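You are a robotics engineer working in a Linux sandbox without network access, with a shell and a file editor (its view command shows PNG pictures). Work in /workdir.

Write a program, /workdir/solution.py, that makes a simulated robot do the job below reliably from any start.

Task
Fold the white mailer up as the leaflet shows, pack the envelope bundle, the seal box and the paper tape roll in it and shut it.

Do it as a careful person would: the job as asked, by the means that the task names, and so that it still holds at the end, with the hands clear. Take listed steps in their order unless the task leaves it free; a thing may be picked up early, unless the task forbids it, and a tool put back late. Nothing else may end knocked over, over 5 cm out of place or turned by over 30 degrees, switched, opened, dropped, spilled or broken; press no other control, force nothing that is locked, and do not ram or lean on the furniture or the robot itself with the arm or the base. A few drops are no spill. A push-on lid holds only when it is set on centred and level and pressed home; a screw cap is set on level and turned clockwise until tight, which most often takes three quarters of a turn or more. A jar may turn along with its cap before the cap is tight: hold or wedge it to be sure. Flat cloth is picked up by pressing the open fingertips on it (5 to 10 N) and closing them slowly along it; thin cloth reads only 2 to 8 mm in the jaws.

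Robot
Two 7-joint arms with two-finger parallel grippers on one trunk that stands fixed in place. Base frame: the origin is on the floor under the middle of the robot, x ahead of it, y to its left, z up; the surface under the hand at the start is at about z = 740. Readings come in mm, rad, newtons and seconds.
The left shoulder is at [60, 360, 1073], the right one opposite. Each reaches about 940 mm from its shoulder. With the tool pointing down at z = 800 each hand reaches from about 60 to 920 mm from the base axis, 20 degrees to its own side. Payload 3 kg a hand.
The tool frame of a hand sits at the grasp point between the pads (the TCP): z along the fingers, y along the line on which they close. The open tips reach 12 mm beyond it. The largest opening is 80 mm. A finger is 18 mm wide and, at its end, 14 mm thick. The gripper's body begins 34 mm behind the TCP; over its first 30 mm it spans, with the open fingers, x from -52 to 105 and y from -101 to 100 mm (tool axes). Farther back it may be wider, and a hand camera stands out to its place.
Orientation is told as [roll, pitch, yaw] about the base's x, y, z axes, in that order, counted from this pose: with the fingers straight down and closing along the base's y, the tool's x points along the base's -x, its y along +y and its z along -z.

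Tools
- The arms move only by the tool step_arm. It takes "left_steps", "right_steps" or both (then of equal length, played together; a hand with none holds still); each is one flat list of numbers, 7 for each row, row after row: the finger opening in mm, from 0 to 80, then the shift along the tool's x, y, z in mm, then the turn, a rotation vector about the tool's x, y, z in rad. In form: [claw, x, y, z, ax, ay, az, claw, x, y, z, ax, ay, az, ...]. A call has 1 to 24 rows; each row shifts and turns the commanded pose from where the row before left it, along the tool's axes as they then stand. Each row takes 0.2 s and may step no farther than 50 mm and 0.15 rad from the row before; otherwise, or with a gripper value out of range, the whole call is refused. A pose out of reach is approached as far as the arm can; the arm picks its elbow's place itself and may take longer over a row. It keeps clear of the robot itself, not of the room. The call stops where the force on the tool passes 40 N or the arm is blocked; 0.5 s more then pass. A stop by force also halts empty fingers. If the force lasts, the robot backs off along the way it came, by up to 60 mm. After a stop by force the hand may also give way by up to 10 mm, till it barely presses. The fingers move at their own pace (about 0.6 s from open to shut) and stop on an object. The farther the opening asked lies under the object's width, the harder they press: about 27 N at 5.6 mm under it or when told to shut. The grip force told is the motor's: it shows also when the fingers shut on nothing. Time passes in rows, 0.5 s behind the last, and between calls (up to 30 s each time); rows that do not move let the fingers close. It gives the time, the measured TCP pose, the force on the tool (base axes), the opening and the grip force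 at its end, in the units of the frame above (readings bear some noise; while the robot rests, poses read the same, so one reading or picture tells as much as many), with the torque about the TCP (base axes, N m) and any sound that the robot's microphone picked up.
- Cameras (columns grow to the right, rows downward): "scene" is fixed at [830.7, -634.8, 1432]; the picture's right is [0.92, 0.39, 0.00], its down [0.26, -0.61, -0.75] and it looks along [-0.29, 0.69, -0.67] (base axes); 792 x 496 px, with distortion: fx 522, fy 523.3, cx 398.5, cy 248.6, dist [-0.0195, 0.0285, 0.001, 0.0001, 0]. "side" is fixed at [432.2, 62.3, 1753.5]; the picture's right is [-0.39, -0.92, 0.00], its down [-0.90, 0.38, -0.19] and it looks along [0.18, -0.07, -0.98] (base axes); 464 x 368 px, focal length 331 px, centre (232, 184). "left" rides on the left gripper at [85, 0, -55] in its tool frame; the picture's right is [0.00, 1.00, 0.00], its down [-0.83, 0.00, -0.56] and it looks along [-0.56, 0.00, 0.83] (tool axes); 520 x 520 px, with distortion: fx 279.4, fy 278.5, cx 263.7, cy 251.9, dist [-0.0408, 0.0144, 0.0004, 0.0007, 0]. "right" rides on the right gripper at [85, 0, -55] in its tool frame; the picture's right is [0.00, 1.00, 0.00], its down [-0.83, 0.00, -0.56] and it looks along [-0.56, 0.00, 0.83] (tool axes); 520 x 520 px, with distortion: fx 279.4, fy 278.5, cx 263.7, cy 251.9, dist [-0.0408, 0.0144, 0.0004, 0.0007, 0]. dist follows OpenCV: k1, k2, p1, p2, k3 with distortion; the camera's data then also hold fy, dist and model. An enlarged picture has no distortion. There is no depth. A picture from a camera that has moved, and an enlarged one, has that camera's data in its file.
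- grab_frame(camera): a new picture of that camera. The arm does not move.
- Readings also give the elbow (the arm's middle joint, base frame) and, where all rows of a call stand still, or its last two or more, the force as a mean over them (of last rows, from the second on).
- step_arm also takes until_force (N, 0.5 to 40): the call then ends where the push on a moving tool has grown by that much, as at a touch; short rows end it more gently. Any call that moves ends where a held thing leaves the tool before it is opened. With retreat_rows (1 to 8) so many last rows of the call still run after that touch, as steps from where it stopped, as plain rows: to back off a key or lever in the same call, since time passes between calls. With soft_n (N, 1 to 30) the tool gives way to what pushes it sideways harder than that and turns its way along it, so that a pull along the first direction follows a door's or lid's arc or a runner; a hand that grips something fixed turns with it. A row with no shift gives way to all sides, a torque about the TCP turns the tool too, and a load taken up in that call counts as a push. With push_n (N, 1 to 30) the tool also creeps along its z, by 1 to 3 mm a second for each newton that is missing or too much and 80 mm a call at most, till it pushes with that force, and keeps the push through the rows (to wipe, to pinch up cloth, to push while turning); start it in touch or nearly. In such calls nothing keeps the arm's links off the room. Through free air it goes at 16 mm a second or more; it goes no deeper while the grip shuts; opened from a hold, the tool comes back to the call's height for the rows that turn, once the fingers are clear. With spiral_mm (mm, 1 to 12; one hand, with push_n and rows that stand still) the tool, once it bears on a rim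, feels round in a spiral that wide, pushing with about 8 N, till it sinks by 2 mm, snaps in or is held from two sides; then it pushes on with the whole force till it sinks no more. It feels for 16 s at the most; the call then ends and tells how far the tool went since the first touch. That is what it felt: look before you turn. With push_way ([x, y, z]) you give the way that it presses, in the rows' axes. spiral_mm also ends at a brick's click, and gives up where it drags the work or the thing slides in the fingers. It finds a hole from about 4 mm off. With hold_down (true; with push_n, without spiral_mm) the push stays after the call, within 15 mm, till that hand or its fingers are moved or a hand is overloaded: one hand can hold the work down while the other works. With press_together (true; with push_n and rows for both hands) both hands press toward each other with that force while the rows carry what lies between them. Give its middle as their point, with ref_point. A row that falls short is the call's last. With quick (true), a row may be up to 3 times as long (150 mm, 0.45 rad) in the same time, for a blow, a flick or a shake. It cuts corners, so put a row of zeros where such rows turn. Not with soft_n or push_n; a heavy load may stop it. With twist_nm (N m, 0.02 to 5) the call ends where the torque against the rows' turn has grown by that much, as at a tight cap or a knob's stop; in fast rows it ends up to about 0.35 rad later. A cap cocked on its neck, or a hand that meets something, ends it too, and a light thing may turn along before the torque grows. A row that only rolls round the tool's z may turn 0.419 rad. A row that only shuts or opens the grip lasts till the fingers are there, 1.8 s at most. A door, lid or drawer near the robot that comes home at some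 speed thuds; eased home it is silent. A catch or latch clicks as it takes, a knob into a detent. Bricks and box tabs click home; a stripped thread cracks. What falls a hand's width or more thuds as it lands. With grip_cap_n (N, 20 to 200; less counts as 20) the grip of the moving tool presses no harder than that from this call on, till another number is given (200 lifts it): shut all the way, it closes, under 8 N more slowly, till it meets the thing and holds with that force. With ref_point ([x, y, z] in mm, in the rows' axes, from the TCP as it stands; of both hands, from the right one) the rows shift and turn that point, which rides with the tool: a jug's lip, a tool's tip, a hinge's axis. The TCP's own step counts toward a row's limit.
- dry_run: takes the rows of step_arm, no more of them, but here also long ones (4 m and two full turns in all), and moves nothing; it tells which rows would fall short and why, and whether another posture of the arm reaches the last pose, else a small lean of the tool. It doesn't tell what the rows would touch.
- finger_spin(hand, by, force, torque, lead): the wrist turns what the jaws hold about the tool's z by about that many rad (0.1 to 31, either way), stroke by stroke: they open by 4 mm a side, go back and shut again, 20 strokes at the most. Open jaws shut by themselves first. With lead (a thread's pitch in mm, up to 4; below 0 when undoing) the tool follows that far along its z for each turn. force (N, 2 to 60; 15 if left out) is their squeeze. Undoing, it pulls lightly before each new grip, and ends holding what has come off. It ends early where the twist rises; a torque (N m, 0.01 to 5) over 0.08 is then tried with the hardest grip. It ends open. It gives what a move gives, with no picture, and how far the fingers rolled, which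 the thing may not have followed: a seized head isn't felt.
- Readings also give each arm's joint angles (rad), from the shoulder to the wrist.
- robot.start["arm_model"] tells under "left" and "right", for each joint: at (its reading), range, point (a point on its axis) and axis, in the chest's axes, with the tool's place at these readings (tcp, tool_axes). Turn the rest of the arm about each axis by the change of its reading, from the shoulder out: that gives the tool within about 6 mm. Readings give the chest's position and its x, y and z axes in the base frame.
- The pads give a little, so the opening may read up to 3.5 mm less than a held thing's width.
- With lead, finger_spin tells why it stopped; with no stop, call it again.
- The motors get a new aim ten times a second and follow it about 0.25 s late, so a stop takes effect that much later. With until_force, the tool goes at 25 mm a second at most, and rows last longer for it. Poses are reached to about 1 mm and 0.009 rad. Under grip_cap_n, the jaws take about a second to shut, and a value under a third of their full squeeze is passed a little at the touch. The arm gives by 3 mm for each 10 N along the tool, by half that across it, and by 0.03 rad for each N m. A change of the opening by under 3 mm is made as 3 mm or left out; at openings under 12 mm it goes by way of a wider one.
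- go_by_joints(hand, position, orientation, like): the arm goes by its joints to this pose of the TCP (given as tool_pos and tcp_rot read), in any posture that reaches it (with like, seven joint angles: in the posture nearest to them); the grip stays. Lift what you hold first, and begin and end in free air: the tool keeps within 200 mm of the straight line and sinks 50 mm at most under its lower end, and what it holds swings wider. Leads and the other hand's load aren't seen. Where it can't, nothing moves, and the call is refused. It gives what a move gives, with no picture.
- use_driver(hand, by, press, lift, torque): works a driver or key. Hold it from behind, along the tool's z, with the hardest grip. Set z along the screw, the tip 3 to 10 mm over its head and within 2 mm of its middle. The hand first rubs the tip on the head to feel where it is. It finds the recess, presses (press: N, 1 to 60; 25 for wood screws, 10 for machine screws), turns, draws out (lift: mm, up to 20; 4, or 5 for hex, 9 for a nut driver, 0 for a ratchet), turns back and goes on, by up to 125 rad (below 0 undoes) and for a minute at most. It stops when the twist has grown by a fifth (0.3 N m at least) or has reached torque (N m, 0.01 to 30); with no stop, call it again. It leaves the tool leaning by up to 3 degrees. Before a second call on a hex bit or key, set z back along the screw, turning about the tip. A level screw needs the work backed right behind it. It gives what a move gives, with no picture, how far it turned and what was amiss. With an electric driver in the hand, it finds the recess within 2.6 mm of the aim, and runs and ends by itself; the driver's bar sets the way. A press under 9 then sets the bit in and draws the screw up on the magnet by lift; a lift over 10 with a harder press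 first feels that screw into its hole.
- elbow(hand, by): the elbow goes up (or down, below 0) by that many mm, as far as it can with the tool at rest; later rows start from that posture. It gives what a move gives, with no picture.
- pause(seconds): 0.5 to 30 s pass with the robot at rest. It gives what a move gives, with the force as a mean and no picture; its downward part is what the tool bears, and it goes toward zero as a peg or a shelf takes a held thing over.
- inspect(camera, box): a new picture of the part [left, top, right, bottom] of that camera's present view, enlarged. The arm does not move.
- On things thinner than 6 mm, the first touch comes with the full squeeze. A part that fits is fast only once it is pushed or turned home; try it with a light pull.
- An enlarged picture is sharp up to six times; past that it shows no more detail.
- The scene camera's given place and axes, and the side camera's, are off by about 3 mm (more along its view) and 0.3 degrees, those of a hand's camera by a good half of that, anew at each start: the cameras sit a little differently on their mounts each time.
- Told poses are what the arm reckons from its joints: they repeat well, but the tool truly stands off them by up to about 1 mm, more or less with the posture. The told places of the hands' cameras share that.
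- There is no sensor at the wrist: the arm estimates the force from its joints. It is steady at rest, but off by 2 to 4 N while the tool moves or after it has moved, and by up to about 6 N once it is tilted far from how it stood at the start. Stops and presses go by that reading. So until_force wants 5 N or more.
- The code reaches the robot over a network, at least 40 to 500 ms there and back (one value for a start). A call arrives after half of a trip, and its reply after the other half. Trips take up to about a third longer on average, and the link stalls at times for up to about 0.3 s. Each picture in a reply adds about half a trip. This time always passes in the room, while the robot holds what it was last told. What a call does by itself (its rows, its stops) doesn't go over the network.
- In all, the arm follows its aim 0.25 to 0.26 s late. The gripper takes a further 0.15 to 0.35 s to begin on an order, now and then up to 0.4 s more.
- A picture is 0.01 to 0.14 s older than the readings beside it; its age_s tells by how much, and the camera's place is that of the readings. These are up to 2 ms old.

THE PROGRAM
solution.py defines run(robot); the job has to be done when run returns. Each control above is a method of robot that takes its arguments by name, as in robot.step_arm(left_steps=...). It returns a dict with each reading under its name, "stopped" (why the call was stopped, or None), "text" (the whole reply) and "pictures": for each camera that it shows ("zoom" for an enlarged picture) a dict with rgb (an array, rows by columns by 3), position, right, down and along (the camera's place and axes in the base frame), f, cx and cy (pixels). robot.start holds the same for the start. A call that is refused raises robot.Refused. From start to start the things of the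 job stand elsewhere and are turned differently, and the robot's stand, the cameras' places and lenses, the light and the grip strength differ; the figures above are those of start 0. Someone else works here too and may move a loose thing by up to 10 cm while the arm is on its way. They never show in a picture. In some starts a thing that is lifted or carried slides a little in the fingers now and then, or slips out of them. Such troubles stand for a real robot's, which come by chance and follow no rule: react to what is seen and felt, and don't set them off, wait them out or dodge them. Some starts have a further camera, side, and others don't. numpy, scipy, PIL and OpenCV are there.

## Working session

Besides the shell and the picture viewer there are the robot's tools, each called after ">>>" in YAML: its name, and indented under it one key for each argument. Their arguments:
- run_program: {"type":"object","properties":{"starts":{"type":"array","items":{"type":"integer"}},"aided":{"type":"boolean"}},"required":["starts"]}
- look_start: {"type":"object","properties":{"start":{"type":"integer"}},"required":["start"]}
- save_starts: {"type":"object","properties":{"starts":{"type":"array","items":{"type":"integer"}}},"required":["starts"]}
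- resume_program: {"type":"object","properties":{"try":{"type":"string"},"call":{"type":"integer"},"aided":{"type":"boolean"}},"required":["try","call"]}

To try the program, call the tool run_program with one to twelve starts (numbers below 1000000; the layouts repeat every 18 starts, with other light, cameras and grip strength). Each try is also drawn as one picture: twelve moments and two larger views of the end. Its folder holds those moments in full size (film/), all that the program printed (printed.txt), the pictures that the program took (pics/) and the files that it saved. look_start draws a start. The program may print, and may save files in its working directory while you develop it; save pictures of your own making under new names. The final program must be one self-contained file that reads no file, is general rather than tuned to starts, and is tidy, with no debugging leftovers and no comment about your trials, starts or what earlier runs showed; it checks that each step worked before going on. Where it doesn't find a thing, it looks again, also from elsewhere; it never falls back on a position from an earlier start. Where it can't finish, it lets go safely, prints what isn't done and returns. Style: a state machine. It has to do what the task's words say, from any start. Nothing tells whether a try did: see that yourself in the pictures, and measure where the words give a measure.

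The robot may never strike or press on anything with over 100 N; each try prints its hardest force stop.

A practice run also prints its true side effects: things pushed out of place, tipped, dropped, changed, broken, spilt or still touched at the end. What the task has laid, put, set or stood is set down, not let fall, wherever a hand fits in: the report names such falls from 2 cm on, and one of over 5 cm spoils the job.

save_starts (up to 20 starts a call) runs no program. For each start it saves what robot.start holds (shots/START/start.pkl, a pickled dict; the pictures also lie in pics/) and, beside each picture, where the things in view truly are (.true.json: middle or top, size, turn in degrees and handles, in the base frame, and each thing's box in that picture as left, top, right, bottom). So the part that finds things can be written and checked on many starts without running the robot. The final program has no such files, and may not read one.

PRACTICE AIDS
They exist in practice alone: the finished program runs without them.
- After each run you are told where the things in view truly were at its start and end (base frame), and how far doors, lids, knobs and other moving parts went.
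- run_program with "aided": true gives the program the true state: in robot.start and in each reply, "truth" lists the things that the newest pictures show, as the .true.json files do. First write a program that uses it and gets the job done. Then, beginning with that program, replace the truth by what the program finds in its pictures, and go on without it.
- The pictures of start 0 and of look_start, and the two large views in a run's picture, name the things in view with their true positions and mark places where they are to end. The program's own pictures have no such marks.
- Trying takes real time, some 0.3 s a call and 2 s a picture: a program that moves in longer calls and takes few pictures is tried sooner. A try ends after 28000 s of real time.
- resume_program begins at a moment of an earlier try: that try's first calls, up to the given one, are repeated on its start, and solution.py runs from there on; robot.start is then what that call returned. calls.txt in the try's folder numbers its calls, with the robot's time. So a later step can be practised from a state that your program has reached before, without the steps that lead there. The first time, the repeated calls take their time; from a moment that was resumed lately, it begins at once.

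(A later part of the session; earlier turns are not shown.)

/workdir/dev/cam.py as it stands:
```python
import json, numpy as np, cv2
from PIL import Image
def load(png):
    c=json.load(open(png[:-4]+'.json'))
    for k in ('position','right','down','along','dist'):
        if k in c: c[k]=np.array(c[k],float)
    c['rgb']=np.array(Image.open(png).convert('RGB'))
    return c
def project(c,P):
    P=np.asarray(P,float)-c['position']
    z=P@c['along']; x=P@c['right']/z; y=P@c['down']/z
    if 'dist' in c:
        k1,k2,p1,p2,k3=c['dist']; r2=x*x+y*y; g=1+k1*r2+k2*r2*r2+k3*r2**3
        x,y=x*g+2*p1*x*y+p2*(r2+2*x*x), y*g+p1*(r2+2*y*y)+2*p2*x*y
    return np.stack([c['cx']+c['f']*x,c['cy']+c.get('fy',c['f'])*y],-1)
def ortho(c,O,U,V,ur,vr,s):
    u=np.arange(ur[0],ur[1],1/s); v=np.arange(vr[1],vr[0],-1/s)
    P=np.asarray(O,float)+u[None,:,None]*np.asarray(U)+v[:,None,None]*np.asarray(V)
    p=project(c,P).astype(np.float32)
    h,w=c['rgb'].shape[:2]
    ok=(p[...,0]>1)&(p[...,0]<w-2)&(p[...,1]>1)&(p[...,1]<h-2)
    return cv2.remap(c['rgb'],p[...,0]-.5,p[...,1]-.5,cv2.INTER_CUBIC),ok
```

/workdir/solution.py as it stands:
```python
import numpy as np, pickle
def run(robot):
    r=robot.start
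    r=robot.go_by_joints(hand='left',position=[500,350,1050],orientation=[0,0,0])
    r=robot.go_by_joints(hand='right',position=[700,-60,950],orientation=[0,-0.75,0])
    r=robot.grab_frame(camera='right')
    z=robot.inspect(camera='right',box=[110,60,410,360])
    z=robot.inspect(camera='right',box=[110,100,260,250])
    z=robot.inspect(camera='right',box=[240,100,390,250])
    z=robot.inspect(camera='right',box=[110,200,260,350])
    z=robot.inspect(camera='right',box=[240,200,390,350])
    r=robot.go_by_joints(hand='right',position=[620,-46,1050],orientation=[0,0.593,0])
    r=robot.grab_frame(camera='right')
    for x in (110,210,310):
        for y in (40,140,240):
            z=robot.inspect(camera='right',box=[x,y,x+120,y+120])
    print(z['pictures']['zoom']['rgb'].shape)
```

View /workdir/pics/blank.png

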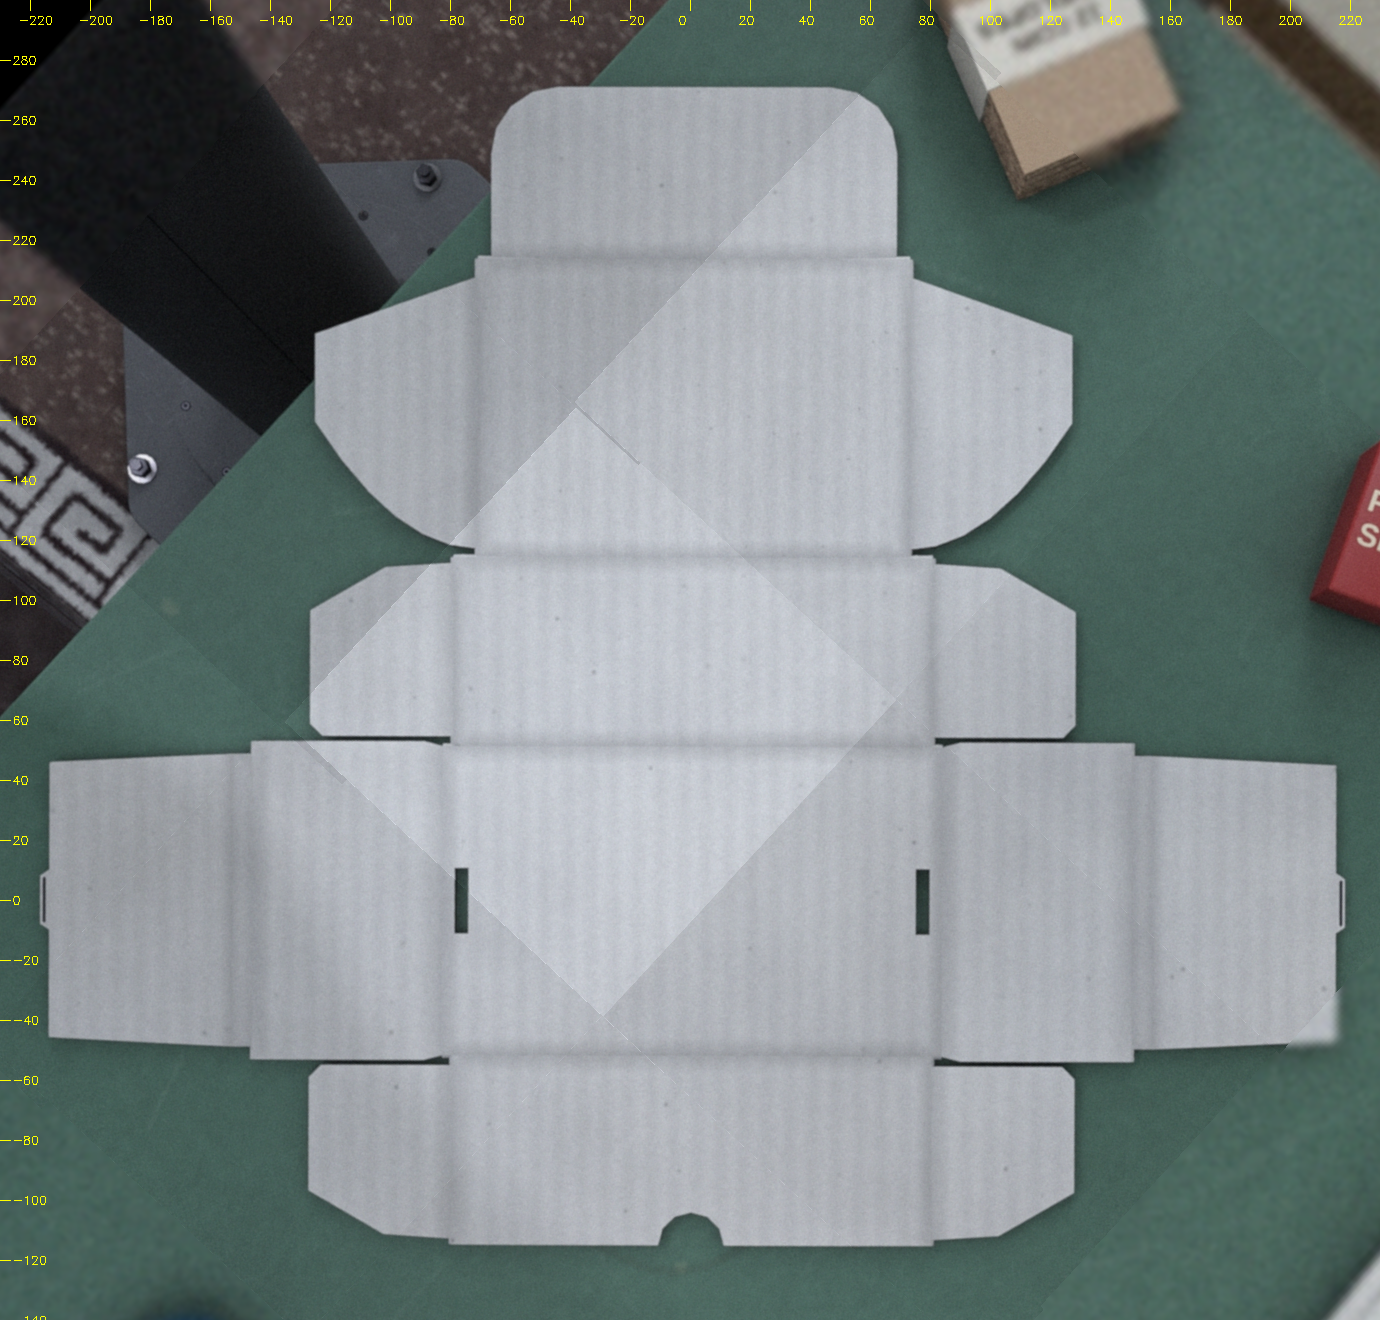

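```bash
cd /workdir; python3 -c "import mujoco" ; pip list 2>/dev/null | head -40; which gcc g++; cat > dev/piv.py <<'E'
import json,glob,numpy as np
from collections import defaultdict
A=defaultdict(list)
for s in range(18):
    th={}
    for f in sorted(glob.glob(f'shots/{s}/pics/*.true.json')):
        for t in json.load(open(f))['things']: th[t['name']]=t
    m=th['white mailer']; a=np.radians(m['yaw']); R=np.array([[np.cos(a),np.sin(a),0],[-np.sin(a),np.cos(a),0],[0,0,1]])
    c=np.array(m['centre']); c[2]=740
    for n,t in th.items():
        if n.startswith('white') and 'pivot' in t:
            A[n].append(np.r_[R@(t['pivot']-c),R@(t['centre']-c),R@np.array(t['axis']),R@(t.get('handles',[c])[0]-c)])
    if 'leaflet' in th: print(s,th['leaflet'])
np.set_printoptions(precision=1,suppress=True,linewidth=200)
for n in sorted(A): print(f'{n:32s}',len(A[n]),np.mean(A[n],0))
E
python3 dev/piv.py
cat > dev/lib.py <<'E'
import numpy as np, time, json
from scipy.spatial.transform import Rotation as Rot
np.set_printoptions(precision=1,suppress=True,linewidth=200)
DOWN=np.diag([-1.,1,-1])
EX,EY,EZ=np.eye(3)
rad=np.radians; deg=np.degrees
def V(*a): return np.array(a,float)
def unit(v): return np.asarray(v,float)/np.linalg.norm(v)
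def rot(axis,d): return Rot.from_rotvec(unit(axis)*rad(d)).as_matrix()
def from_rpy(rpy): return Rot.from_euler('xyz',rpy).as_matrix()@DOWN
def to_rpy(R): return Rot.from_matrix(R@DOWN).as_euler('xyz')
def frame(z,x):
    z=unit(z); x=unit(np.asarray(x,float)-z*np.dot(x,z)); return np.column_stack([x,np.cross(z,x),z])
def rvec(R): return Rot.from_matrix(R).as_rotvec()
class Bot:
    def __init__(s,robot):
        s.robot=robot; s.r=robot.start; s.p={}; s.R={}; s.o={}; s.n=0
        for h in ('left','right'): s.sync(h); s.o[h]=float(np.clip(s.r[h+'_opening'],0,80))
    def sync(s,h):
        s.p[h]=np.array(s.r[h+'_tool_pos'],float); s.R[h]=from_rpy(s.r[h+'_tcp_rot'])
    def call(s,name,**k):
        s.n+=1
        r=getattr(s.robot,name)(**k)
        if 'left_tool_pos' in r: s.r=r
        return r
    def rows(s,h,way,step,turn):
        p,R,o=s.p[h],s.R[h],s.o[h]; out=[]
        for w in way:
            p1=p if w[0] is None else np.asarray(w[0],float); R1=R if len(w)<2 or w[1] is None else w[1]; o1=o if len(w)<3 or w[2] is None else w[2]
            rv=rvec(R.T@R1); n=max(1,int(np.ceil(np.linalg.norm(p1-p)/step-1e-6)),int(np.ceil(np.linalg.norm(rv)/turn-1e-6)))
            out+=[(p+(p1-p)*i/n,R@Rot.from_rotvec(rv*i/n).as_matrix(),o1) for i in range(1,n+1)]
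            p,R,o=p1,R1,o1
        return out
    def flat(s,h,poses):
        p,R=s.p[h],s.R[h]; f=[]
        for p1,R1,o in poses:
            f+=[float(o),*map(float,R.T@(p1-p)),*map(float,rvec(R.T@R1))]; p,R=p1,R1
        return f
    def go(s,left=None,right=None,step=40,turn=.14,**k):
        P={h:s.rows(h,w,step,turn) for h,w in (('left',left),('right',right)) if w}
        n=max(map(len,P.values()))
        for h in P: P[h]+=[P[h][-1]]*(n-len(P[h]))
        for i in range(0,n,24):
            r=s.call('step_arm',**{h+'_steps':s.flat(h,P[h][i:i+24]) for h in P},**k)
            for h in P: s.p[h],s.R[h],s.o[h]=P[h][i:i+24][-1]
            if r['stopped']:
                print('  STOP',r['stopped'])
                for h in P: s.sync(h)
                return r
        return r
    def mv(s,h,*way,**k): return s.go(**{h:list(way)},**k)
    def jump(s,h,p,R,like=None):
        k={} if like is None else {'like':list(map(float,like))}
        r=s.call('go_by_joints',hand=h,position=list(map(float,p)),orientation=list(map(float,to_rpy(R))),**k)
        s.p[h],s.R[h]=np.array(p,float),R
        return r
    def show(s,tag='',hands=('left','right')):
        for h in hands:
            e=V(*s.r[h+'_tool_pos'])-s.p[h]
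            print(f"[{s.n}] t{s.r['time_s']} {tag} {h[0]} p{V(*s.r[h+'_tool_pos'])} err{e} rerr{deg(rvec(from_rpy(s.r[h+'_tcp_rot'])@s.R[h].T))} F{V(*s.r[h+'_wrist_force'])} o{s.r[h+'_opening']}")
    def truth(s,r=None,pr=True):
        r=r or s.r
        T={t['name'].replace('white mailer ',''):t for t in r.get('truth',[])}
        if pr:
            m=T.get('white mailer')
            print('   T:',m and (m['centre'],m['yaw'],m['tilt']),{''.join(w[0] for w in n.split()):t['now'] for n,t in sorted(T.items()) if 'now' in t and abs(t['now'])>.5})
        return T
E
cat > dev/mk.sh <<'E'
#!/bin/sh
cat /workdir/dev/lib.py "$@" > /workdir/solution.py
E
chmod +x dev/mk.sh
cat > dev/e1.py <<'E'
def run(robot):
    b=Bot(robot); c=robot.start['pictures']['scene']
    b.jump('left',[500,400,1050],DOWN)
    def px(p):
        d=p-c['position']; return c['cx']+c['f']*d@c['right']/(d@c['along']),c['cy']+c['f']*d@c['down']/(d@c['along'])
    p=V(600,-150,1000); d=unit(p-c['position'])
    z=unit(-EZ-d*(-EZ@d))
    for x,o in ((np.cross(z,d),40),(-np.cross(z,d),0),(d,0),(-d,40)):
        R=frame(z,x)
        try: b.jump('right',p,R)
        except Exception as e: print(e); continue
        b.mv('right',(None,None,o),(None,None,o)); b.show()
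        print('POSE',json.dumps([b.r['right_tool_pos'],b.r['right_tcp_rot']]))
        u,v=px(p-60*z); b.call('inspect',camera='scene',box=[u-130,v-82,u+130,v+82])
        u,v=px(p-15*z); b.call('inspect',camera='scene',box=[u-66,v-41,u+66,v+41])
E
dev/mk.sh dev/e1.py
```

```text
white mailer back wall           13 [-0.  51.5  1.  -0.  83.2  1.   1.   0.   0.   0.   0.   0. ]
white mailer front wall          12 [  0.  -51.4   1.    0.  -82.5   1.   -1.    0.    0.    0.    0.    0. ]
white mailer left back ear       6 [ -79.8   83.5    1.  -102.6   81.6    1.    -0.     1.     0.  -119.7   77.7    1. ]
white mailer left front ear      11 [ -79.6  -83.8    1.1 -102.2  -81.5    1.1   -0.     1.     0.  -119.1  -77.7    1.1]
white mailer left inner wall     6 [-153.1   -0.4    1.  -183.7   -0.3    1.    -0.     1.     0.  -207.2   -0.4    1. ]
white mailer left lid wing       6 [ -72.2  162.6    1.   -95.2  164.2    1.    -0.     1.     0.  -118.   173.9    1. ]
white mailer left outer wall     6 [ -83.2   -0.3    1.2 -115.1   -0.4    1.2   -0.     1.     0.     0.     0.     0. ]
white mailer left wall top       8 [-146.5   -0.1    1.  -149.9   -0.3    1.    -0.     1.     0.     0.     0.     0. ]
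white mailer lid                 11 [ -0.2 114.6   1.   -0.3 164.3   1.    1.    0.    0.    0.    0.    0. ]
white mailer right back ear      17 [ 79.8  83.9   1.  102.5  81.7   1.    0.   -1.    0.  119.4  78.    1. ]
white mailer right front ear     11 [ 80.  -83.7   1.1 102.8 -81.4   1.1  -0.   -1.    0.  119.3 -77.6   1.1]
white mailer right inner wall    15 [153.1   0.2   1.1 183.8   0.3   1.1   0.   -1.    0.  207.2   0.3   1.1]
white mailer right lid wing      16 [ 71.8 162.9   1.   94.9 164.5   1.    0.   -1.    0.  117.8 174.3   1. ]
white mailer right outer wall    16 [ 83.4   0.1   1.1 115.    0.1   1.1   0.   -1.    0.    0.    0.    0. ]
white mailer right wall top      16 [146.2   0.2   1.1 149.9   0.2   1.1   0.   -1.    0.    0.    0.    0. ]
white mailer tuck flap           10 [ -0.  214.2   1.   -0.  242.1   1.    1.    0.    0.    0.  262.1   1. ]which: no gcc in (/usr/local/sbin:/usr/local/bin:/usr/sbin:/usr/bin:/sbin:/bin)
which: no g++ in (/usr/local/sbin:/usr/local/bin:/usr/sbin:/usr/bin:/sbin:/bin)
```

>>> run_program:
  starts: [2]
  aided: true

```text
start 2: the program ran to its end; ended at 30 s after 17 calls; force stops 0; side effects: none; picture: runs/004_start2/film.png
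truly, at the start (base frame, mm): white mailer middle [558.0, -100.0, 741.0], turned -93.0 degrees; envelope bundle middle [657.0, 190.0, 748.0], turned -80.0 degrees; white mailer inside top [562.0, -101.0, 743.0], turned -93.0 degrees; seal box middle [758.0, 138.0, 748.0], turned 129.0 degrees; paper tape roll middle [695.0, -286.0, 748.0], turned 103.0 degrees; white mailer right wall top middle [549.0, -250.0, 741.0], turned to -0.0 degrees (shut 90.0, open 0.0); white mailer right outer wall middle [551.0, -215.0, 741.0], turned to -0.0 degrees (shut 90.0, open 0.0); white mailer right inner wall middle [547.0, -284.0, 741.0], turned to -0.0 degrees (shut 90.0, open 0.0); white mailer right front ear middle [471.0, -198.0, 741.0], turned to -0.0 degrees (shut 90.0, open 0.0); white mailer right back ear middle [634.0, -208.0, 741.0], turned to 0.0 degrees (shut 90.0, open 0.0); white mailer front wall middle [476.0, -96.0, 741.0], turned to 0.0 degrees (shut 90.0, open 0.0); white mailer left inner wall middle [569.0, 83.0, 741.0], turned to -0.0 degrees (shut 90.0, open 0.0); white mailer back wall middle [641.0, -105.0, 741.0], turned to -0.0 degrees (shut 90.0, open 0.0); white mailer right lid wing middle [717.0, -205.0, 741.0], turned to 0.0 degrees (shut 90.0, open 0.0); white mailer left wall top middle [567.0, 49.0, 741.0], turned to -0.0 degrees (shut 90.0, open 0.0); white mailer left back ear middle [646.0, -3.0, 741.0], turned to 0.0 degrees (shut 90.0, open 0.0)
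truly, at the end (base frame, mm): white mailer middle [558.0, -100.0, 741.0], turned -93.0 degrees; envelope bundle middle [657.0, 190.0, 748.0], turned -80.0 degrees; white mailer inside top [562.0, -101.0, 743.0], turned -93.0 degrees; seal box middle [758.0, 138.0, 748.0], turned 129.0 degrees; paper tape roll middle [695.0, -286.0, 748.0], turned 103.0 degrees; white mailer back wall middle [641.0, -105.0, 741.0], turned to -0.0 degrees (shut 90.0, open 0.0); white mailer right back ear middle [634.0, -208.0, 741.0], turned to 0.0 degrees (shut 90.0, open 0.0); white mailer right outer wall middle [551.0, -215.0, 741.0], turned to -0.0 degrees (shut 90.0, open 0.0); white mailer right wall top middle [549.0, -250.0, 741.0], turned to -0.0 degrees (shut 90.0, open 0.0); white mailer lid middle [722.0, -110.0, 741.0], turned to -0.0 degrees (shut 90.0, open 0.0); white mailer right lid wing middle [717.0, -205.0, 741.0], turned to 0.0 degrees (shut 90.0, open 0.0); white mailer front wall middle [476.0, -96.0, 741.0], turned to 0.0 degrees (shut 90.0, open 0.0); white mailer right front ear middle [471.0, -198.0, 741.0], turned to -0.0 degrees (shut 90.0, open 0.0); white mailer right inner wall middle [547.0, -284.0, 741.0], turned to -0.0 degrees (shut 90.0, open 0.0); white mailer left back ear middle [646.0, -3.0, 741.0], turned to 0.0 degrees (shut 90.0, open 0.0); white mailer left outer wall middle [565.0, 14.0, 741.0], turned to -0.0 degrees (shut 90.0, open 0.0)
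truly, parts that move: white mailer right wall top turns from 90 (shut) to 0 (open) degrees: -0 at the start, -0 to -0 on the way, -0 at the end; white mailer right outer wall turns from 90 (shut) to 0 (open) degrees: -0 at the start, -0 to -0 on the way, -0 at the end; white mailer right inner wall turns from 90 (shut) to 0 (open) degrees: -0 at the start, -0 to -0 on the way, -0 at the end; white mailer right front ear turns from 90 (shut) to 0 (open) degrees: -0 at the start, -0 to -0 on the way, -0 at the end; white mailer right back ear turns from 90 (shut) to 0 (open) degrees: 0 at the start, 0 to 0 on the way, 0 at the end; white mailer front wall turns from 90 (shut) to 0 (open) degrees: 0 at the start, 0 to 0 on the way, 0 at the end; white mailer left inner wall turns from 90 (shut) to 0 (open) degrees: -0 at the start, -0 to -0 on the way, -0 at the end; white mailer back wall turns from 90 (shut) to 0 (open) degrees: -0 at the start, -0 to -0 on the way, -0 at the end
[3] t8.2  l p[ 499.6  400.2 1050.2] err[-0.4  0.2  0.2] rerr[ 0.1  0.1 -0.2] F[-0.2  0.6 -0.5] o80.1
[3] t8.2  r p[ 599.4 -149.7  999.8] err[-0.6  0.3 -0.2] rerr[-0.2  0.1 -0.1] F[ 0.2 -0.6 -1.3] o40.0
POSE [[599.4, -149.7, 999.8], [0.831, -0.002, -2.922]]
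[7] t16.0  l p[ 499.6  400.2 1050.2] err[-0.4  0.2  0.2] rerr[ 0.1  0.1 -0.2] F[ 0.2  0.3 -0.2] o80.1
[7] t16.0  r p[ 599.5 -150.   999.9] err[-0.5  0.  -0.1] rerr[ 0.1 -0.2  0. ] F[-0.1 -0.6  0.7] o0.0
POSE [[599.5, -150.0, 999.9], [-0.827, -0.003, 0.222]]
[11] t20.8  l p[ 499.6  400.2 1050.2] err[-0.4  0.2  0.2] rerr[ 0.1  0.1 -0.2] F[0.3 0.2 0. ] o80.1
[11] t20.8  r p[ 599.8 -150.1  999.8] err[-0.2 -0.1 -0.2] rerr[-0.2  0.1  0.1] F[ 1.4 -0.8  0.4] o0.0
POSE [[599.8, -150.1, 999.8], [-0.003, -0.831, -1.346]]
[15] t28.3  l p[ 499.6  400.2 1050.2] err[-0.4  0.2  0.2] rerr[ 0.1  0.1 -0.2] F[ 0.3  0.7 -0.3] o80.1
[15] t28.3  r p[ 600.  -149.7  999.8] err[ 0.   0.3 -0.2] rerr[-0.  -0.  -0.1] F[ 0.1 -0.7  0.9] o40.0
POSE [[600.0, -149.7, 999.8], [0.0, 0.829, 1.79]]
```

```bash
cd /workdir; cat > dev/o2.py <<'E'
import sys; sys.path.insert(0,'dev')
from cam import *
from lib import *
import glob
fs=sorted(glob.glob('runs/004_start2/pics/*zoom.png'))
poses=[json.loads(l[5:]) for l in open('runs/004_start2/printed.txt') if l.startswith('POSE')]
ims=[]
for i,ax,s,ur,vr,k in ((0,0,3,(-120,120),(-25,165),0),(2,1,3,(-120,120),(-25,165),0),(0,0,9,(-40,40),(-20,50),1),(2,1,9,(-40,40),(-20,50),1)):
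    p=V(*poses[i][0]); R=from_rpy(poses[i][1])
    out,ok=ortho(load(fs[2*i+k]),p,R[:,ax],-R[:,2],ur,vr,s)
    st=20 if s<5 else 10
    for u in range(ur[0],ur[1],st):
        x=(u-ur[0])*s; cv2.line(out,(x,0),(x,2000),(255,255,0),1) if u==0 else cv2.line(out,(x,0),(x,10),(255,0,0)); cv2.putText(out,str(u),(x-12,24),0,.4,(255,0,0))
    for v in range(-20,vr[1],st):
        y=(vr[1]-v)*s; cv2.line(out,(0,y),(2000 if v==0 else 10,y),(255,255,0)); cv2.putText(out,str(-v),(12,y+4),0,.4,(255,0,0))
    ims.append(out)
Image.fromarray(np.vstack([np.hstack(ims[:2]),np.hstack(ims[2:])])).save('pics/hand.png')
E
python3 dev/o2.py
```

```text
(no output)
```

View /workdir/pics/hand.png

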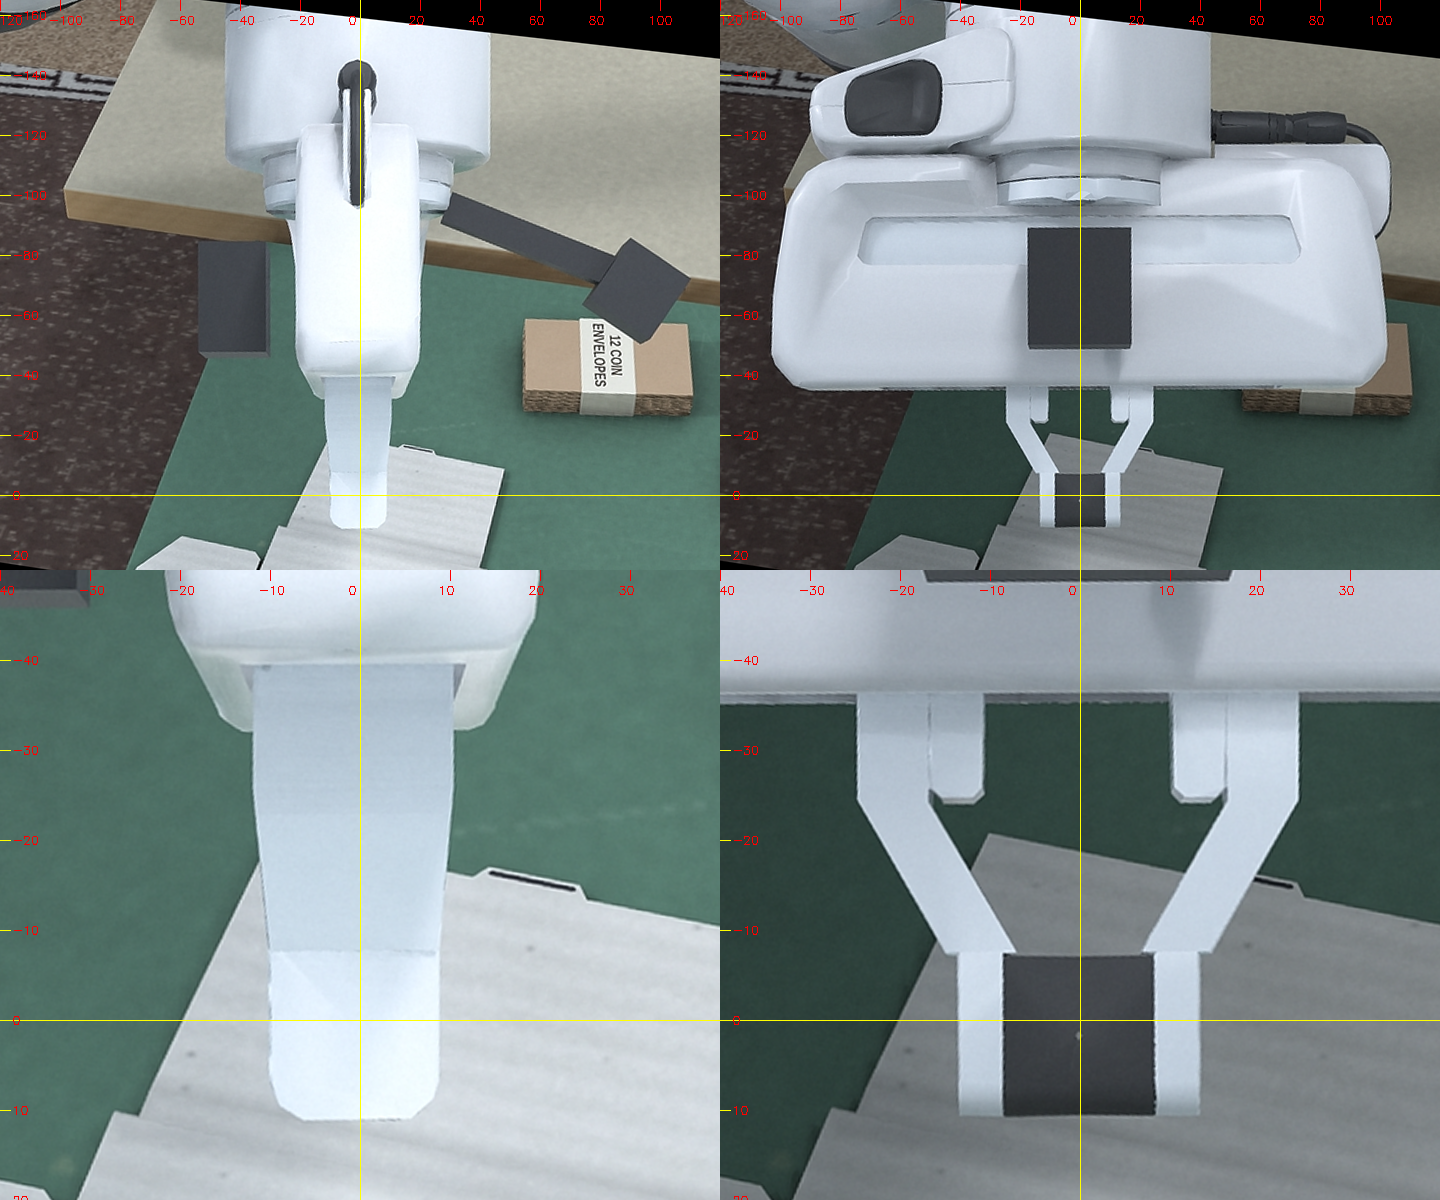

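```bash
cd /workdir; cat >> dev/lib.py <<'E'
TZ=740.
class Box:
    def __init__(s,c,yaw): s.c=V(c[0],c[1],TZ); s.yaw=yaw; s.R=rot(EZ,yaw)
    def P(s,*p): return s.c+s.R@(V(*p) if len(p)>1 else np.asarray(p[0],float))
    def inv(s,p): return s.R.T@(np.asarray(p,float)-s.c)
def tbox(T): m=T['white mailer']; return Box(m['centre'],m['yaw'])
def look(b,p,cam='scene',w=130):
    c=b.robot.start['pictures'].get(cam) or CAM[cam]; d=np.asarray(p)-c['position']; z=d@c['along']
    u,v=c['cx']+c['f']*d@c['right']/z,c['cy']+c['f']*d@c['down']/z; k=c['f']*w/z
    return b.call('inspect',camera=cam,box=[u-k,v-k*.63,u+k,v+k*.63])
E
cat > dev/e2.py <<'E'
def run(robot):
    b=Bot(robot); B=tbox(b.truth())
    RL=B.R@rot(EY,-15)@frame(-EZ,-EX)
    RR=B.R@rot(EY,15)@rot(EX,0)@frame(-EZ,EX)
    b.go(left=[(B.P(-60,0,150),RL,0)],right=[(B.P(60,-125,150),RR,0)]); b.show()
    b.mv('left',(B.P(-60,0,25),)); b.mv('left',(B.P(-60,0,5),),until_force=8); b.show('touch L')
    b.mv('left',(b.p['left']-3*EZ,)); b.show('press L')
    b.mv('right',(B.P(60,-135,25),)); b.mv('right',(B.P(60,-135,5),),until_force=6); b.show('touch R')
    b.mv('right',(None,),(None,)); b.show('rest')
    z0=B.inv(b.r['right_tool_pos'])[2]+1.5
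    b.mv('right',(B.P(60,-135,z0),)); b.show('up')
    b.truth(look(b,B.P(0,-40,20),w=220))
    for v in (-130,-128,-126):
        b.mv('right',(B.P(60,v,z0),),(None,)); b.show(f'v{v}',['right']); b.truth()
    L=63.5-2.5
    for a in (5,10,20,30):
        b.mv('right',(B.P(60,-51.5-L*np.cos(rad(a))-13.5,z0+L*np.sin(rad(a))),),step=5); b.show(f'a{a}',['right']); b.truth()
    b.truth(look(b,B.P(0,-40,20),w=220))
    for v in (-30,-15,0,15,30):
        b.mv('right',(B.P(60,-51.5-13.5+v,z0+35),),step=10); b.show(f'v{v}',['right']); b.truth()
        b.mv('right',(B.P(60,-51.5-13.5-50,z0+35),)); b.truth()
        b.call('pause',seconds=5); b.truth()
    b.truth(look(b,B.P(0,-40,20),w=220))
    for i in range(3):
        b.call('pause',seconds=20); b.truth()
E
dev/mk.sh dev/e2.py
```

```text
(no output)
```

>>> run_program:
  starts: [0]
  aided: true

```text
start 0: the program ran to its end; ended at 126 s after 36 calls; force stops 0; side effects: post box is still touched; picture: runs/005_start0/film.png
truly, at the start (base frame, mm): white mailer middle [577.0, 17.0, 742.0], turned -116.0 degrees; envelope bundle middle [601.0, 285.0, 748.0], turned -61.0 degrees; white mailer inside top [580.0, 15.0, 743.0], turned -116.0 degrees; seal box middle [458.0, 253.0, 748.0], turned 26.0 degrees; paper tape roll middle [612.0, -287.0, 748.0], turned 27.0 degrees; white mailer right inner wall middle [497.0, -149.0, 742.0], turned to -0.0 degrees (shut 90.0, open 0.0); white mailer right wall top middle [512.0, -118.0, 742.0], turned to -0.0 degrees (shut 90.0, open 0.0); white mailer right outer wall middle [527.0, -87.0, 742.0], turned to -0.0 degrees (shut 90.0, open 0.0); white mailer left inner wall middle [657.0, 182.0, 741.0], turned to -0.0 degrees (shut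 90.0, open 0.0); white mailer right back ear middle [606.0, -111.0, 741.0], turned to 0.0 degrees (shut 90.0, open 0.0); white mailer left wall top middle [642.0, 152.0, 741.0], turned to -0.0 degrees (shut 90.0, open 0.0); white mailer right front ear middle [459.0, -40.0, 742.0], turned to 0.0 degrees (shut 90.0, open 0.0); white mailer left front ear middle [548.0, 145.0, 742.0], turned to -0.0 degrees (shut 90.0, open 0.0); white mailer right lid wing middle [683.0, -140.0, 741.0], turned to 0.0 degrees (shut 90.0, open 0.0); gusset envelope left flap middle [599.0, -381.0, 741.0], turned to -0.0 degrees (shut 90.0, open 0.0); white mailer left outer wall middle [627.0, 120.0, 742.0], turned to -0.0 degrees (shut 90.0, open 0.0)
truly, at the end (base frame, mm): white mailer middle [578.0, 16.0, 741.0], turned -116.0 degrees; envelope bundle middle [601.0, 285.0, 748.0], turned -61.0 degrees; white mailer inside top [582.0, 15.0, 743.0], turned -116.0 degrees; seal box middle [458.0, 253.0, 748.0], turned 26.0 degrees; paper tape roll middle [612.0, -287.0, 748.0], turned 27.0 degrees; white mailer left outer wall middle [628.0, 120.0, 742.0], turned to 0.3 degrees (shut 90.0, open 0.0); white mailer right front ear middle [460.0, -40.0, 742.0], turned to -0.0 degrees (shut 90.0, open 0.0); white mailer front wall middle [504.0, 52.0, 742.0], turned to 1.0 degrees (shut 90.0, open 0.0); white mailer left wall top middle [643.0, 151.0, 742.0], turned to -0.0 degrees (shut 90.0, open 0.0); white mailer left back ear middle [696.0, 73.0, 742.0], turned to 0.4 degrees (shut 90.0, open 0.0); white mailer left front ear middle [549.0, 144.0, 742.0], turned to -0.0 degrees (shut 90.0, open 0.0); white mailer back wall middle [653.0, -20.0, 741.0], turned to -0.0 degrees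 (shut 90.0, open 0.0); white mailer left inner wall middle [658.0, 182.0, 742.0], turned to -0.0 degrees (shut 90.0, open 0.0); white mailer right outer wall middle [528.0, -87.0, 742.0], turned to 0.0 degrees (shut 90.0, open 0.0); white mailer right wall top middle [513.0, -118.0, 742.0], turned to -0.0 degrees (shut 90.0, open 0.0); white mailer left lid wing middle [767.0, 30.0, 742.0], turned to 0.4 degrees (shut 90.0, open 0.0)
truly, parts that move: white mailer right inner wall turns from 90 (shut) to 0 (open) degrees: -0 at the start, -0 to -0 on the way, -0 at the end; white mailer right wall top turns from 90 (shut) to 0 (open) degrees: -0 at the start, -0 to -0 on the way, -0 at the end; white mailer right outer wall turns from 90 (shut) to 0 (open) degrees: -0 at the start, -0 to -0 on the way, 0 at the end; white mailer left inner wall turns from 90 (shut) to 0 (open) degrees: -0 at the start, -0 to -0 on the way, -0 at the end; white mailer right back ear turns from 90 (shut) to 0 (open) degrees: 0 at the start, 0 to 0 on the way, 0 at the end; white mailer left wall top turns from 90 (shut) to 0 (open) degrees: -0 at the start, -0 to -0 on the way, -0 at the end; white mailer right front ear turns from 90 (shut) to 0 (open) degrees: 0 at the start, 0 to 0 on the way, -0 at the end; white mailer left front ear turns from 90 (shut) to 0 (open) degrees: -0 at the start, -0 to -0 on the way, -0 at the end
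0.   0.1] F[-0.9  1.9  1.4] o0.0
   T: ([577.0, 17.0, 741.0], -116.0, 0) {}
[11] t15.2 v-128 r p[436.2  20.4 755. ] err[0.5 1.2 0. ] rerr[-0.   0.   0.1] F[-1.5  1.8  1.4] o0.0
   T: ([577.0, 17.0, 741.0], -116.0, 0) {}
[12] t16.3 v-126 r p[437.3  19.1 754.8] err[-0.1  0.8 -0.2] rerr[-0.   0.   0.1] F[-2.7  2.4  2.1] o0.0
   T: ([577.0, 16.0, 742.0], -116.0, 0) {}
[13] t17.3 a5 r p[438.   19.2 759.8] err[ 0.3  1.  -0.5] rerr[0.  0.1 0. ] F[-0.5  2.4  0.3] o0.0
   T: ([578.0, 17.0, 742.0], -116.0, 1) {'fw': 2.1}
[14] t18.4 a10 r p[438.8  18.7 765.8] err[0.5 0.8 0.2] rerr[-0.   0.   0.1] F[-1.8  2.6  1.3] o0.0
   T: ([578.0, 16.0, 741.0], -116.0, 0) {'fw': 1.2}
[15] t19.7 a20 r p[440.7  17.7 775.5] err[-0.1  1.  -0.4] rerr[0. 0. 0.] F[-3.1  2.2 -0.7] o0.0
   T: ([578.0, 16.0, 741.0], -116.0, 0) {'fw': 1.2}
[16] t21.0 a30 r p[445.7  15.5 785.5] err[0.9 0.8 0. ] rerr[ 0.1 -0.1  0. ] F[-1.9  1.2 -0.6] o0.0
   T: ([578.0, 16.0, 741.0], -116.0, 0) {'fw': 1.2}
   T: ([578.0, 16.0, 741.0], -116.0, 0) {'fw': 1.2}
[18] t22.7 v-30 r p[465.2   5.8 790.1] err[-0.1  1.1  0.1] rerr[-0.   0.   0.1] F[-3.7  2.8  0.7] o0.0
   T: ([578.0, 16.0, 741.0], -116.0, 0) {'fw': 1.1}
   T: ([578.0, 16.0, 741.0], -116.0, 0) {'fw': 1.1}
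   T: ([578.0, 16.0, 741.0], -116.0, 0) {'fw': 1.1}
[21] t30.7 v-15 r p[479.4  -1.  790. ] err[0.6 0.9 0. ] rerr[0.  0.1 0.1] F[-4.1  2.3  1. ] o0.0
   T: ([578.0, 16.0, 741.0], -116.0, 0) {'fw': 1.1}
   T: ([578.0, 16.0, 741.0], -116.0, 0) {'fw': 1.1}
   T: ([578.0, 16.0, 741.0], -116.0, 0) {'fw': 1.1}
[24] t39.1 v0 r p[492.1  -7.7 789.5] err[-0.2  0.7 -0.5] rerr[0.  0.1 0.1] F[-2.1  2.5  0.9] o0.0
   T: ([578.0, 16.0, 741.0], -116.0, 0) {'fw': 1.1}
   T: ([578.0, 16.0, 741.0], -116.0, 0) {'fw': 1.1}
   T: ([578.0, 16.0, 741.0], -116.0, 0) {'fw': 1.1}
[27] t48.0 v15 r p[506.  -14.3 789.6] err[ 0.2  0.7 -0.4] rerr[0.  0.1 0.1] F[-3.3  2.9 -0.1] o0.0
   T: ([578.0, 16.0, 741.0], -116.0, 0) {'fw': 1.1}
   T: ([578.0, 16.0, 741.0], -116.0, 0) {'fw': 1.1}
   T: ([578.0, 16.0, 741.0], -116.0, 0) {'fw': 1.1}
[30] t57.1 v30 r p[519.4 -21.  790.2] err[0.2 0.6 0.2] rerr[0.  0.1 0.1] F[-2.6  3.4 -0.6] o0.0
   T: ([578.0, 16.0, 741.0], -116.0, 0) {'fw': 1.1}
   T: ([578.0, 16.0, 741.0], -116.0, 0) {'fw': 1.1}
   T: ([578.0, 16.0, 741.0], -116.0, 0) {'fw': 1.1}
   T: ([578.0, 16.0, 741.0], -116.0, 0) {'fw': 1.1}
   T: ([578.0, 16.0, 741.0], -116.0, 0) {'fw': 1.1}
   T: ([578.0, 16.0, 741.0], -116.0, 0) {'fw': 1.0}
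   T: ([578.0, 16.0, 741.0], -116.0, 0) {'fw': 1.0}
```

```bash
cd /workdir; cat $(ls -d runs/* | tail -1)/printed.txt
```

```text
   T: ([577.0, 17.0, 742.0], -116.0, 0) {}
[1] t3.7  l p[603.5  70.1 889.8] err[ 0.2 -0.8 -0.2] rerr[ 0.1 -0.   0. ] F[ 0.7  0.6 -0.6] o0.0
[1] t3.7  r p[438.3  18.2 889.7] err[-0.   0.3 -0.3] rerr[-0.1 -0.1 -0.1] F[-1.2  1.1  0.9] o0.0
  STOP stopped in row 1 (left hand): the force on the tool changed by as much as was asked; the commanded pose now lies on the row's line, as far along as the tool got
[3] t6.6 touch L l p[603.6  70.9 756.2] err[0. 0. 0.] rerr[0. 0. 0.] F[0.6 0.1 1.2] o0.0
[3] t6.6 touch L r p[438.2  18.3 889.7] err[-0.1  0.4 -0.3] rerr[-0.1 -0.1 -0.1] F[-1.   0.   0.5] o0.0
[4] t7.5 press L l p[603.7  70.9 756.1] err[0.1 0.  2.9] rerr[0. 0. 0.] F[-1.4  0.8  7.2] o0.0
[4] t7.5 press L r p[438.1  18.3 889.7] err[-0.2  0.4 -0.3] rerr[-0.1 -0.1 -0. ] F[-1.  -0.1  0.5] o0.0
  STOP stopped in row 1 (right hand): the force on the tool changed by as much as was asked; the commanded pose now lies on the row's line, as far along as the tool got
[6] t10.5 touch R l p[603.6  70.8 756.2] err[ 0.  -0.1  3. ] rerr[0. 0. 0.] F[ 0.4 -0.2  1.1] o0.0
[6] t10.5 touch R r p[428.8  21.8 753.5] err[0. 0. 0.] rerr[0. 0. 0.] F[-0.7  3.4  0.7] o0.0
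[7] t11.7 rest l p[603.7  70.8 756.2] err[ 0.1 -0.1  3. ] rerr[0. 0. 0.] F[ 0.5 -0.4  0.7] o0.0
[7] t11.7 rest r p[429.   22.  753.5] err[0.2 0.2 0. ] rerr[-0.   0.   0.1] F[-0.5  3.4  0.8] o0.0
[8] t12.7 up l p[603.7  70.9 756.2] err[0.1 0.  3. ] rerr[0. 0. 0.] F[ 0.6 -0.3  0.9] o0.0
[8] t12.7 up r p[430.   22.5 754.5] err[ 0.6  0.2 -0.5] rerr[-0.   0.   0.1] F[-0.6  3.   0.4] o0.0
   T: ([577.0, 17.0, 741.0], -116.0, 0) {}
[10] t14.0 v-130 r p[434.6  20.8 754.5] err[ 0.7  0.7 -0.5] rerr[-0.   0.   0.1] F[-0.9  1.9  1.4] o0.0
   T: ([577.0, 17.0, 741.0], -116.0, 0) {}
[11] t15.2 v-128 r p[436.2  20.4 755. ] err[0.5 1.2 0. ] rerr[-0.   0.   0.1] F[-1.5  1.8  1.4] o0.0
   T: ([577.0, 17.0, 741.0], -116.0, 0) {}
[12] t16.3 v-126 r p[437.3  19.1 754.8] err[-0.1  0.8 -0.2] rerr[-0.   0.   0.1] F[-2.7  2.4  2.1] o0.0
   T: ([577.0, 16.0, 742.0], -116.0, 0) {}
[13] t17.3 a5 r p[438.   19.2 759.8] err[ 0.3  1.  -0.5] rerr[0.  0.1 0. ] F[-0.5  2.4  0.3] o0.0
   T: ([578.0, 17.0, 742.0], -116.0, 1) {'fw': 2.1}
[14] t18.4 a10 r p[438.8  18.7 765.8] err[0.5 0.8 0.2] rerr[-0.   0.   0.1] F[-1.8  2.6  1.3] o0.0
   T: ([578.0, 16.0, 741.0], -116.0, 0) {'fw': 1.2}
[15] t19.7 a20 r p[440.7  17.7 775.5] err[-0.1  1.  -0.4] rerr[0. 0. 0.] F[-3.1  2.2 -0.7] o0.0
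   T: ([578.0, 16.0, 741.0], -116.0, 0) {'fw': 1.2}
[16] t21.0 a30 r p[445.7  15.5 785.5] err[0.9 0.8 0. ] rerr[ 0.1 -0.1  0. ] F[-1.9  1.2 -0.6] o0.0
   T: ([578.0, 16.0, 741.0], -116.0, 0) {'fw': 1.2}
   T: ([578.0, 16.0, 741.0], -116.0, 0) {'fw': 1.2}
[18] t22.7 v-30 r p[465.2   5.8 790.1] err[-0.1  1.1  0.1] rerr[-0.   0.   0.1] F[-3.7  2.8  0.7] o0.0
   T: ([578.0, 16.0, 741.0], -116.0, 0) {'fw': 1.1}
   T: ([578.0, 16.0, 741.0], -116.0, 0) {'fw': 1.1}
   T: ([578.0, 16.0, 741.0], -116.0, 0) {'fw': 1.1}
[21] t30.7 v-15 r p[479.4  -1.  790. ] err[0.6 0.9 0. ] rerr[0.  0.1 0.1] F[-4.1  2.3  1. ] o0.0
   T: ([578.0, 16.0, 741.0], -116.0, 0) {'fw': 1.1}
   T: ([578.0, 16.0, 741.0], -116.0, 0) {'fw': 1.1}
   T: ([578.0, 16.0, 741.0], -116.0, 0) {'fw': 1.1}
[24] t39.1 v0 r p[492.1  -7.7 789.5] err[-0.2  0.7 -0.5] rerr[0.  0.1 0.1] F[-2.1  2.5  0.9] o0.0
   T: ([578.0, 16.0, 741.0], -116.0, 0) {'fw': 1.1}
   T: ([578.0, 16.0, 741.0], -116.0, 0) {'fw': 1.1}
   T: ([578.0, 16.0, 741.0], -116.0, 0) {'fw': 1.1}
[27] t48.0 v15 r p[506.  -14.3 789.6] err[ 0.2  0.7 -0.4] rerr[0.  0.1 0.1] F[-3.3  2.9 -0.1] o0.0
   T: ([578.0, 16.0, 741.0], -116.0, 0) {'fw': 1.1}
   T: ([578.0, 16.0, 741.0], -116.0, 0) {'fw': 1.1}
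   T: ([578.0, 16.0, 741.0], -116.0, 0) {'fw': 1.1}
[30] t57.1 v30 r p[519.4 -21.  790.2] err[0.2 0.6 0.2] rerr[0.  0.1 0.1] F[-2.6  3.4 -0.6] o0.0
   T: ([578.0, 16.0, 741.0], -116.0, 0) {'fw': 1.1}
   T: ([578.0, 16.0, 741.0], -116.0, 0) {'fw': 1.1}
   T: ([578.0, 16.0, 741.0], -116.0, 0) {'fw': 1.1}
   T: ([578.0, 16.0, 741.0], -116.0, 0) {'fw': 1.1}
   T: ([578.0, 16.0, 741.0], -116.0, 0) {'fw': 1.1}
   T: ([578.0, 16.0, 741.0], -116.0, 0) {'fw': 1.0}
   T: ([578.0, 16.0, 741.0], -116.0, 0) {'fw': 1.0}
```

```bash
cd /workdir; cat >> dev/lib.py <<'E'
import builtins
_log=open('log.txt','w')
def print(*a): builtins.print(*a,file=_log,flush=True)
def hold(b,h,n=12,**k):
    R=b.R[h]; r=b.mv(h,(None,),(None,),(None,),push_n=n,hold_down=True,push_way=list(map(float,R.T@-EZ)),**k); b.sync(h); return r
E
sed -i "s/print('  STOP',r\['stopped'\])/print('  STOP',r['stopped'][:110])/" dev/lib.py
cat > dev/L <<'E'
#!/bin/sh
d=$(ls -d /workdir/runs/* | tail -1); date; echo $d; cat $d/log.txt $d/printed.txt 2>/dev/null | tail -${1:-100}
E
chmod +x dev/L
cat > dev/e2.py <<'E'
def run(robot):
    b=Bot(robot); B=tbox(b.truth())
    RL=B.R@rot(EY,-25)@frame(-EZ,EX)
    RL=B.R@rot(EY,-20)@frame(-EZ,-EX)
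    RR=B.R@frame(-EZ,EX)
    b.go(left=[(B.P(-60,0,150),RL,0),(B.P(-60,0,20),)],right=[(B.P(60,-135,150),RR,0),(B.P(60,-135,18),)])
    hold(b,'left',15); b.show('hold')
    b.mv('right',(B.P(60,-135,5),),until_force=6); b.show('touch R')
    z0=B.inv(b.r['right_tool_pos'])[2]+.7
    b.truth(look(b,B.P(0,-40,20),w=220))
    for v in (-130,-128,-126):
        b.mv('right',(B.P(60,v,z0),)); b.show(f'v{v}',['right']); b.truth()
    L=63.5-2.5
    for a in (5,10,20,30):
        b.mv('right',(B.P(60,-51.5-L*np.cos(rad(a))-13.5,z0+L*np.sin(rad(a))),),step=5); b.show(f'a{a}',['right']); b.truth()
    T=b.truth(look(b,B.P(0,-40,20),w=220)); b.show()
    if T['front wall']['now']<10: return
    for v in (-30,-15,0,15,30):
        b.mv('right',(B.P(60,-51.5-13.5+v,z0+35),),step=15); b.show(f'v{v}',['right']); b.truth()
        b.mv('right',(B.P(60,-51.5-13.5-50,z0+35),)); b.truth()
        b.call('pause',seconds=2); b.truth()
    b.truth(look(b,B.P(0,-40,20),w=220))
    for i in range(2):
        b.call('pause',seconds=10); b.truth()
E
dev/mk.sh dev/e2.py
```

```text
(no output)
```

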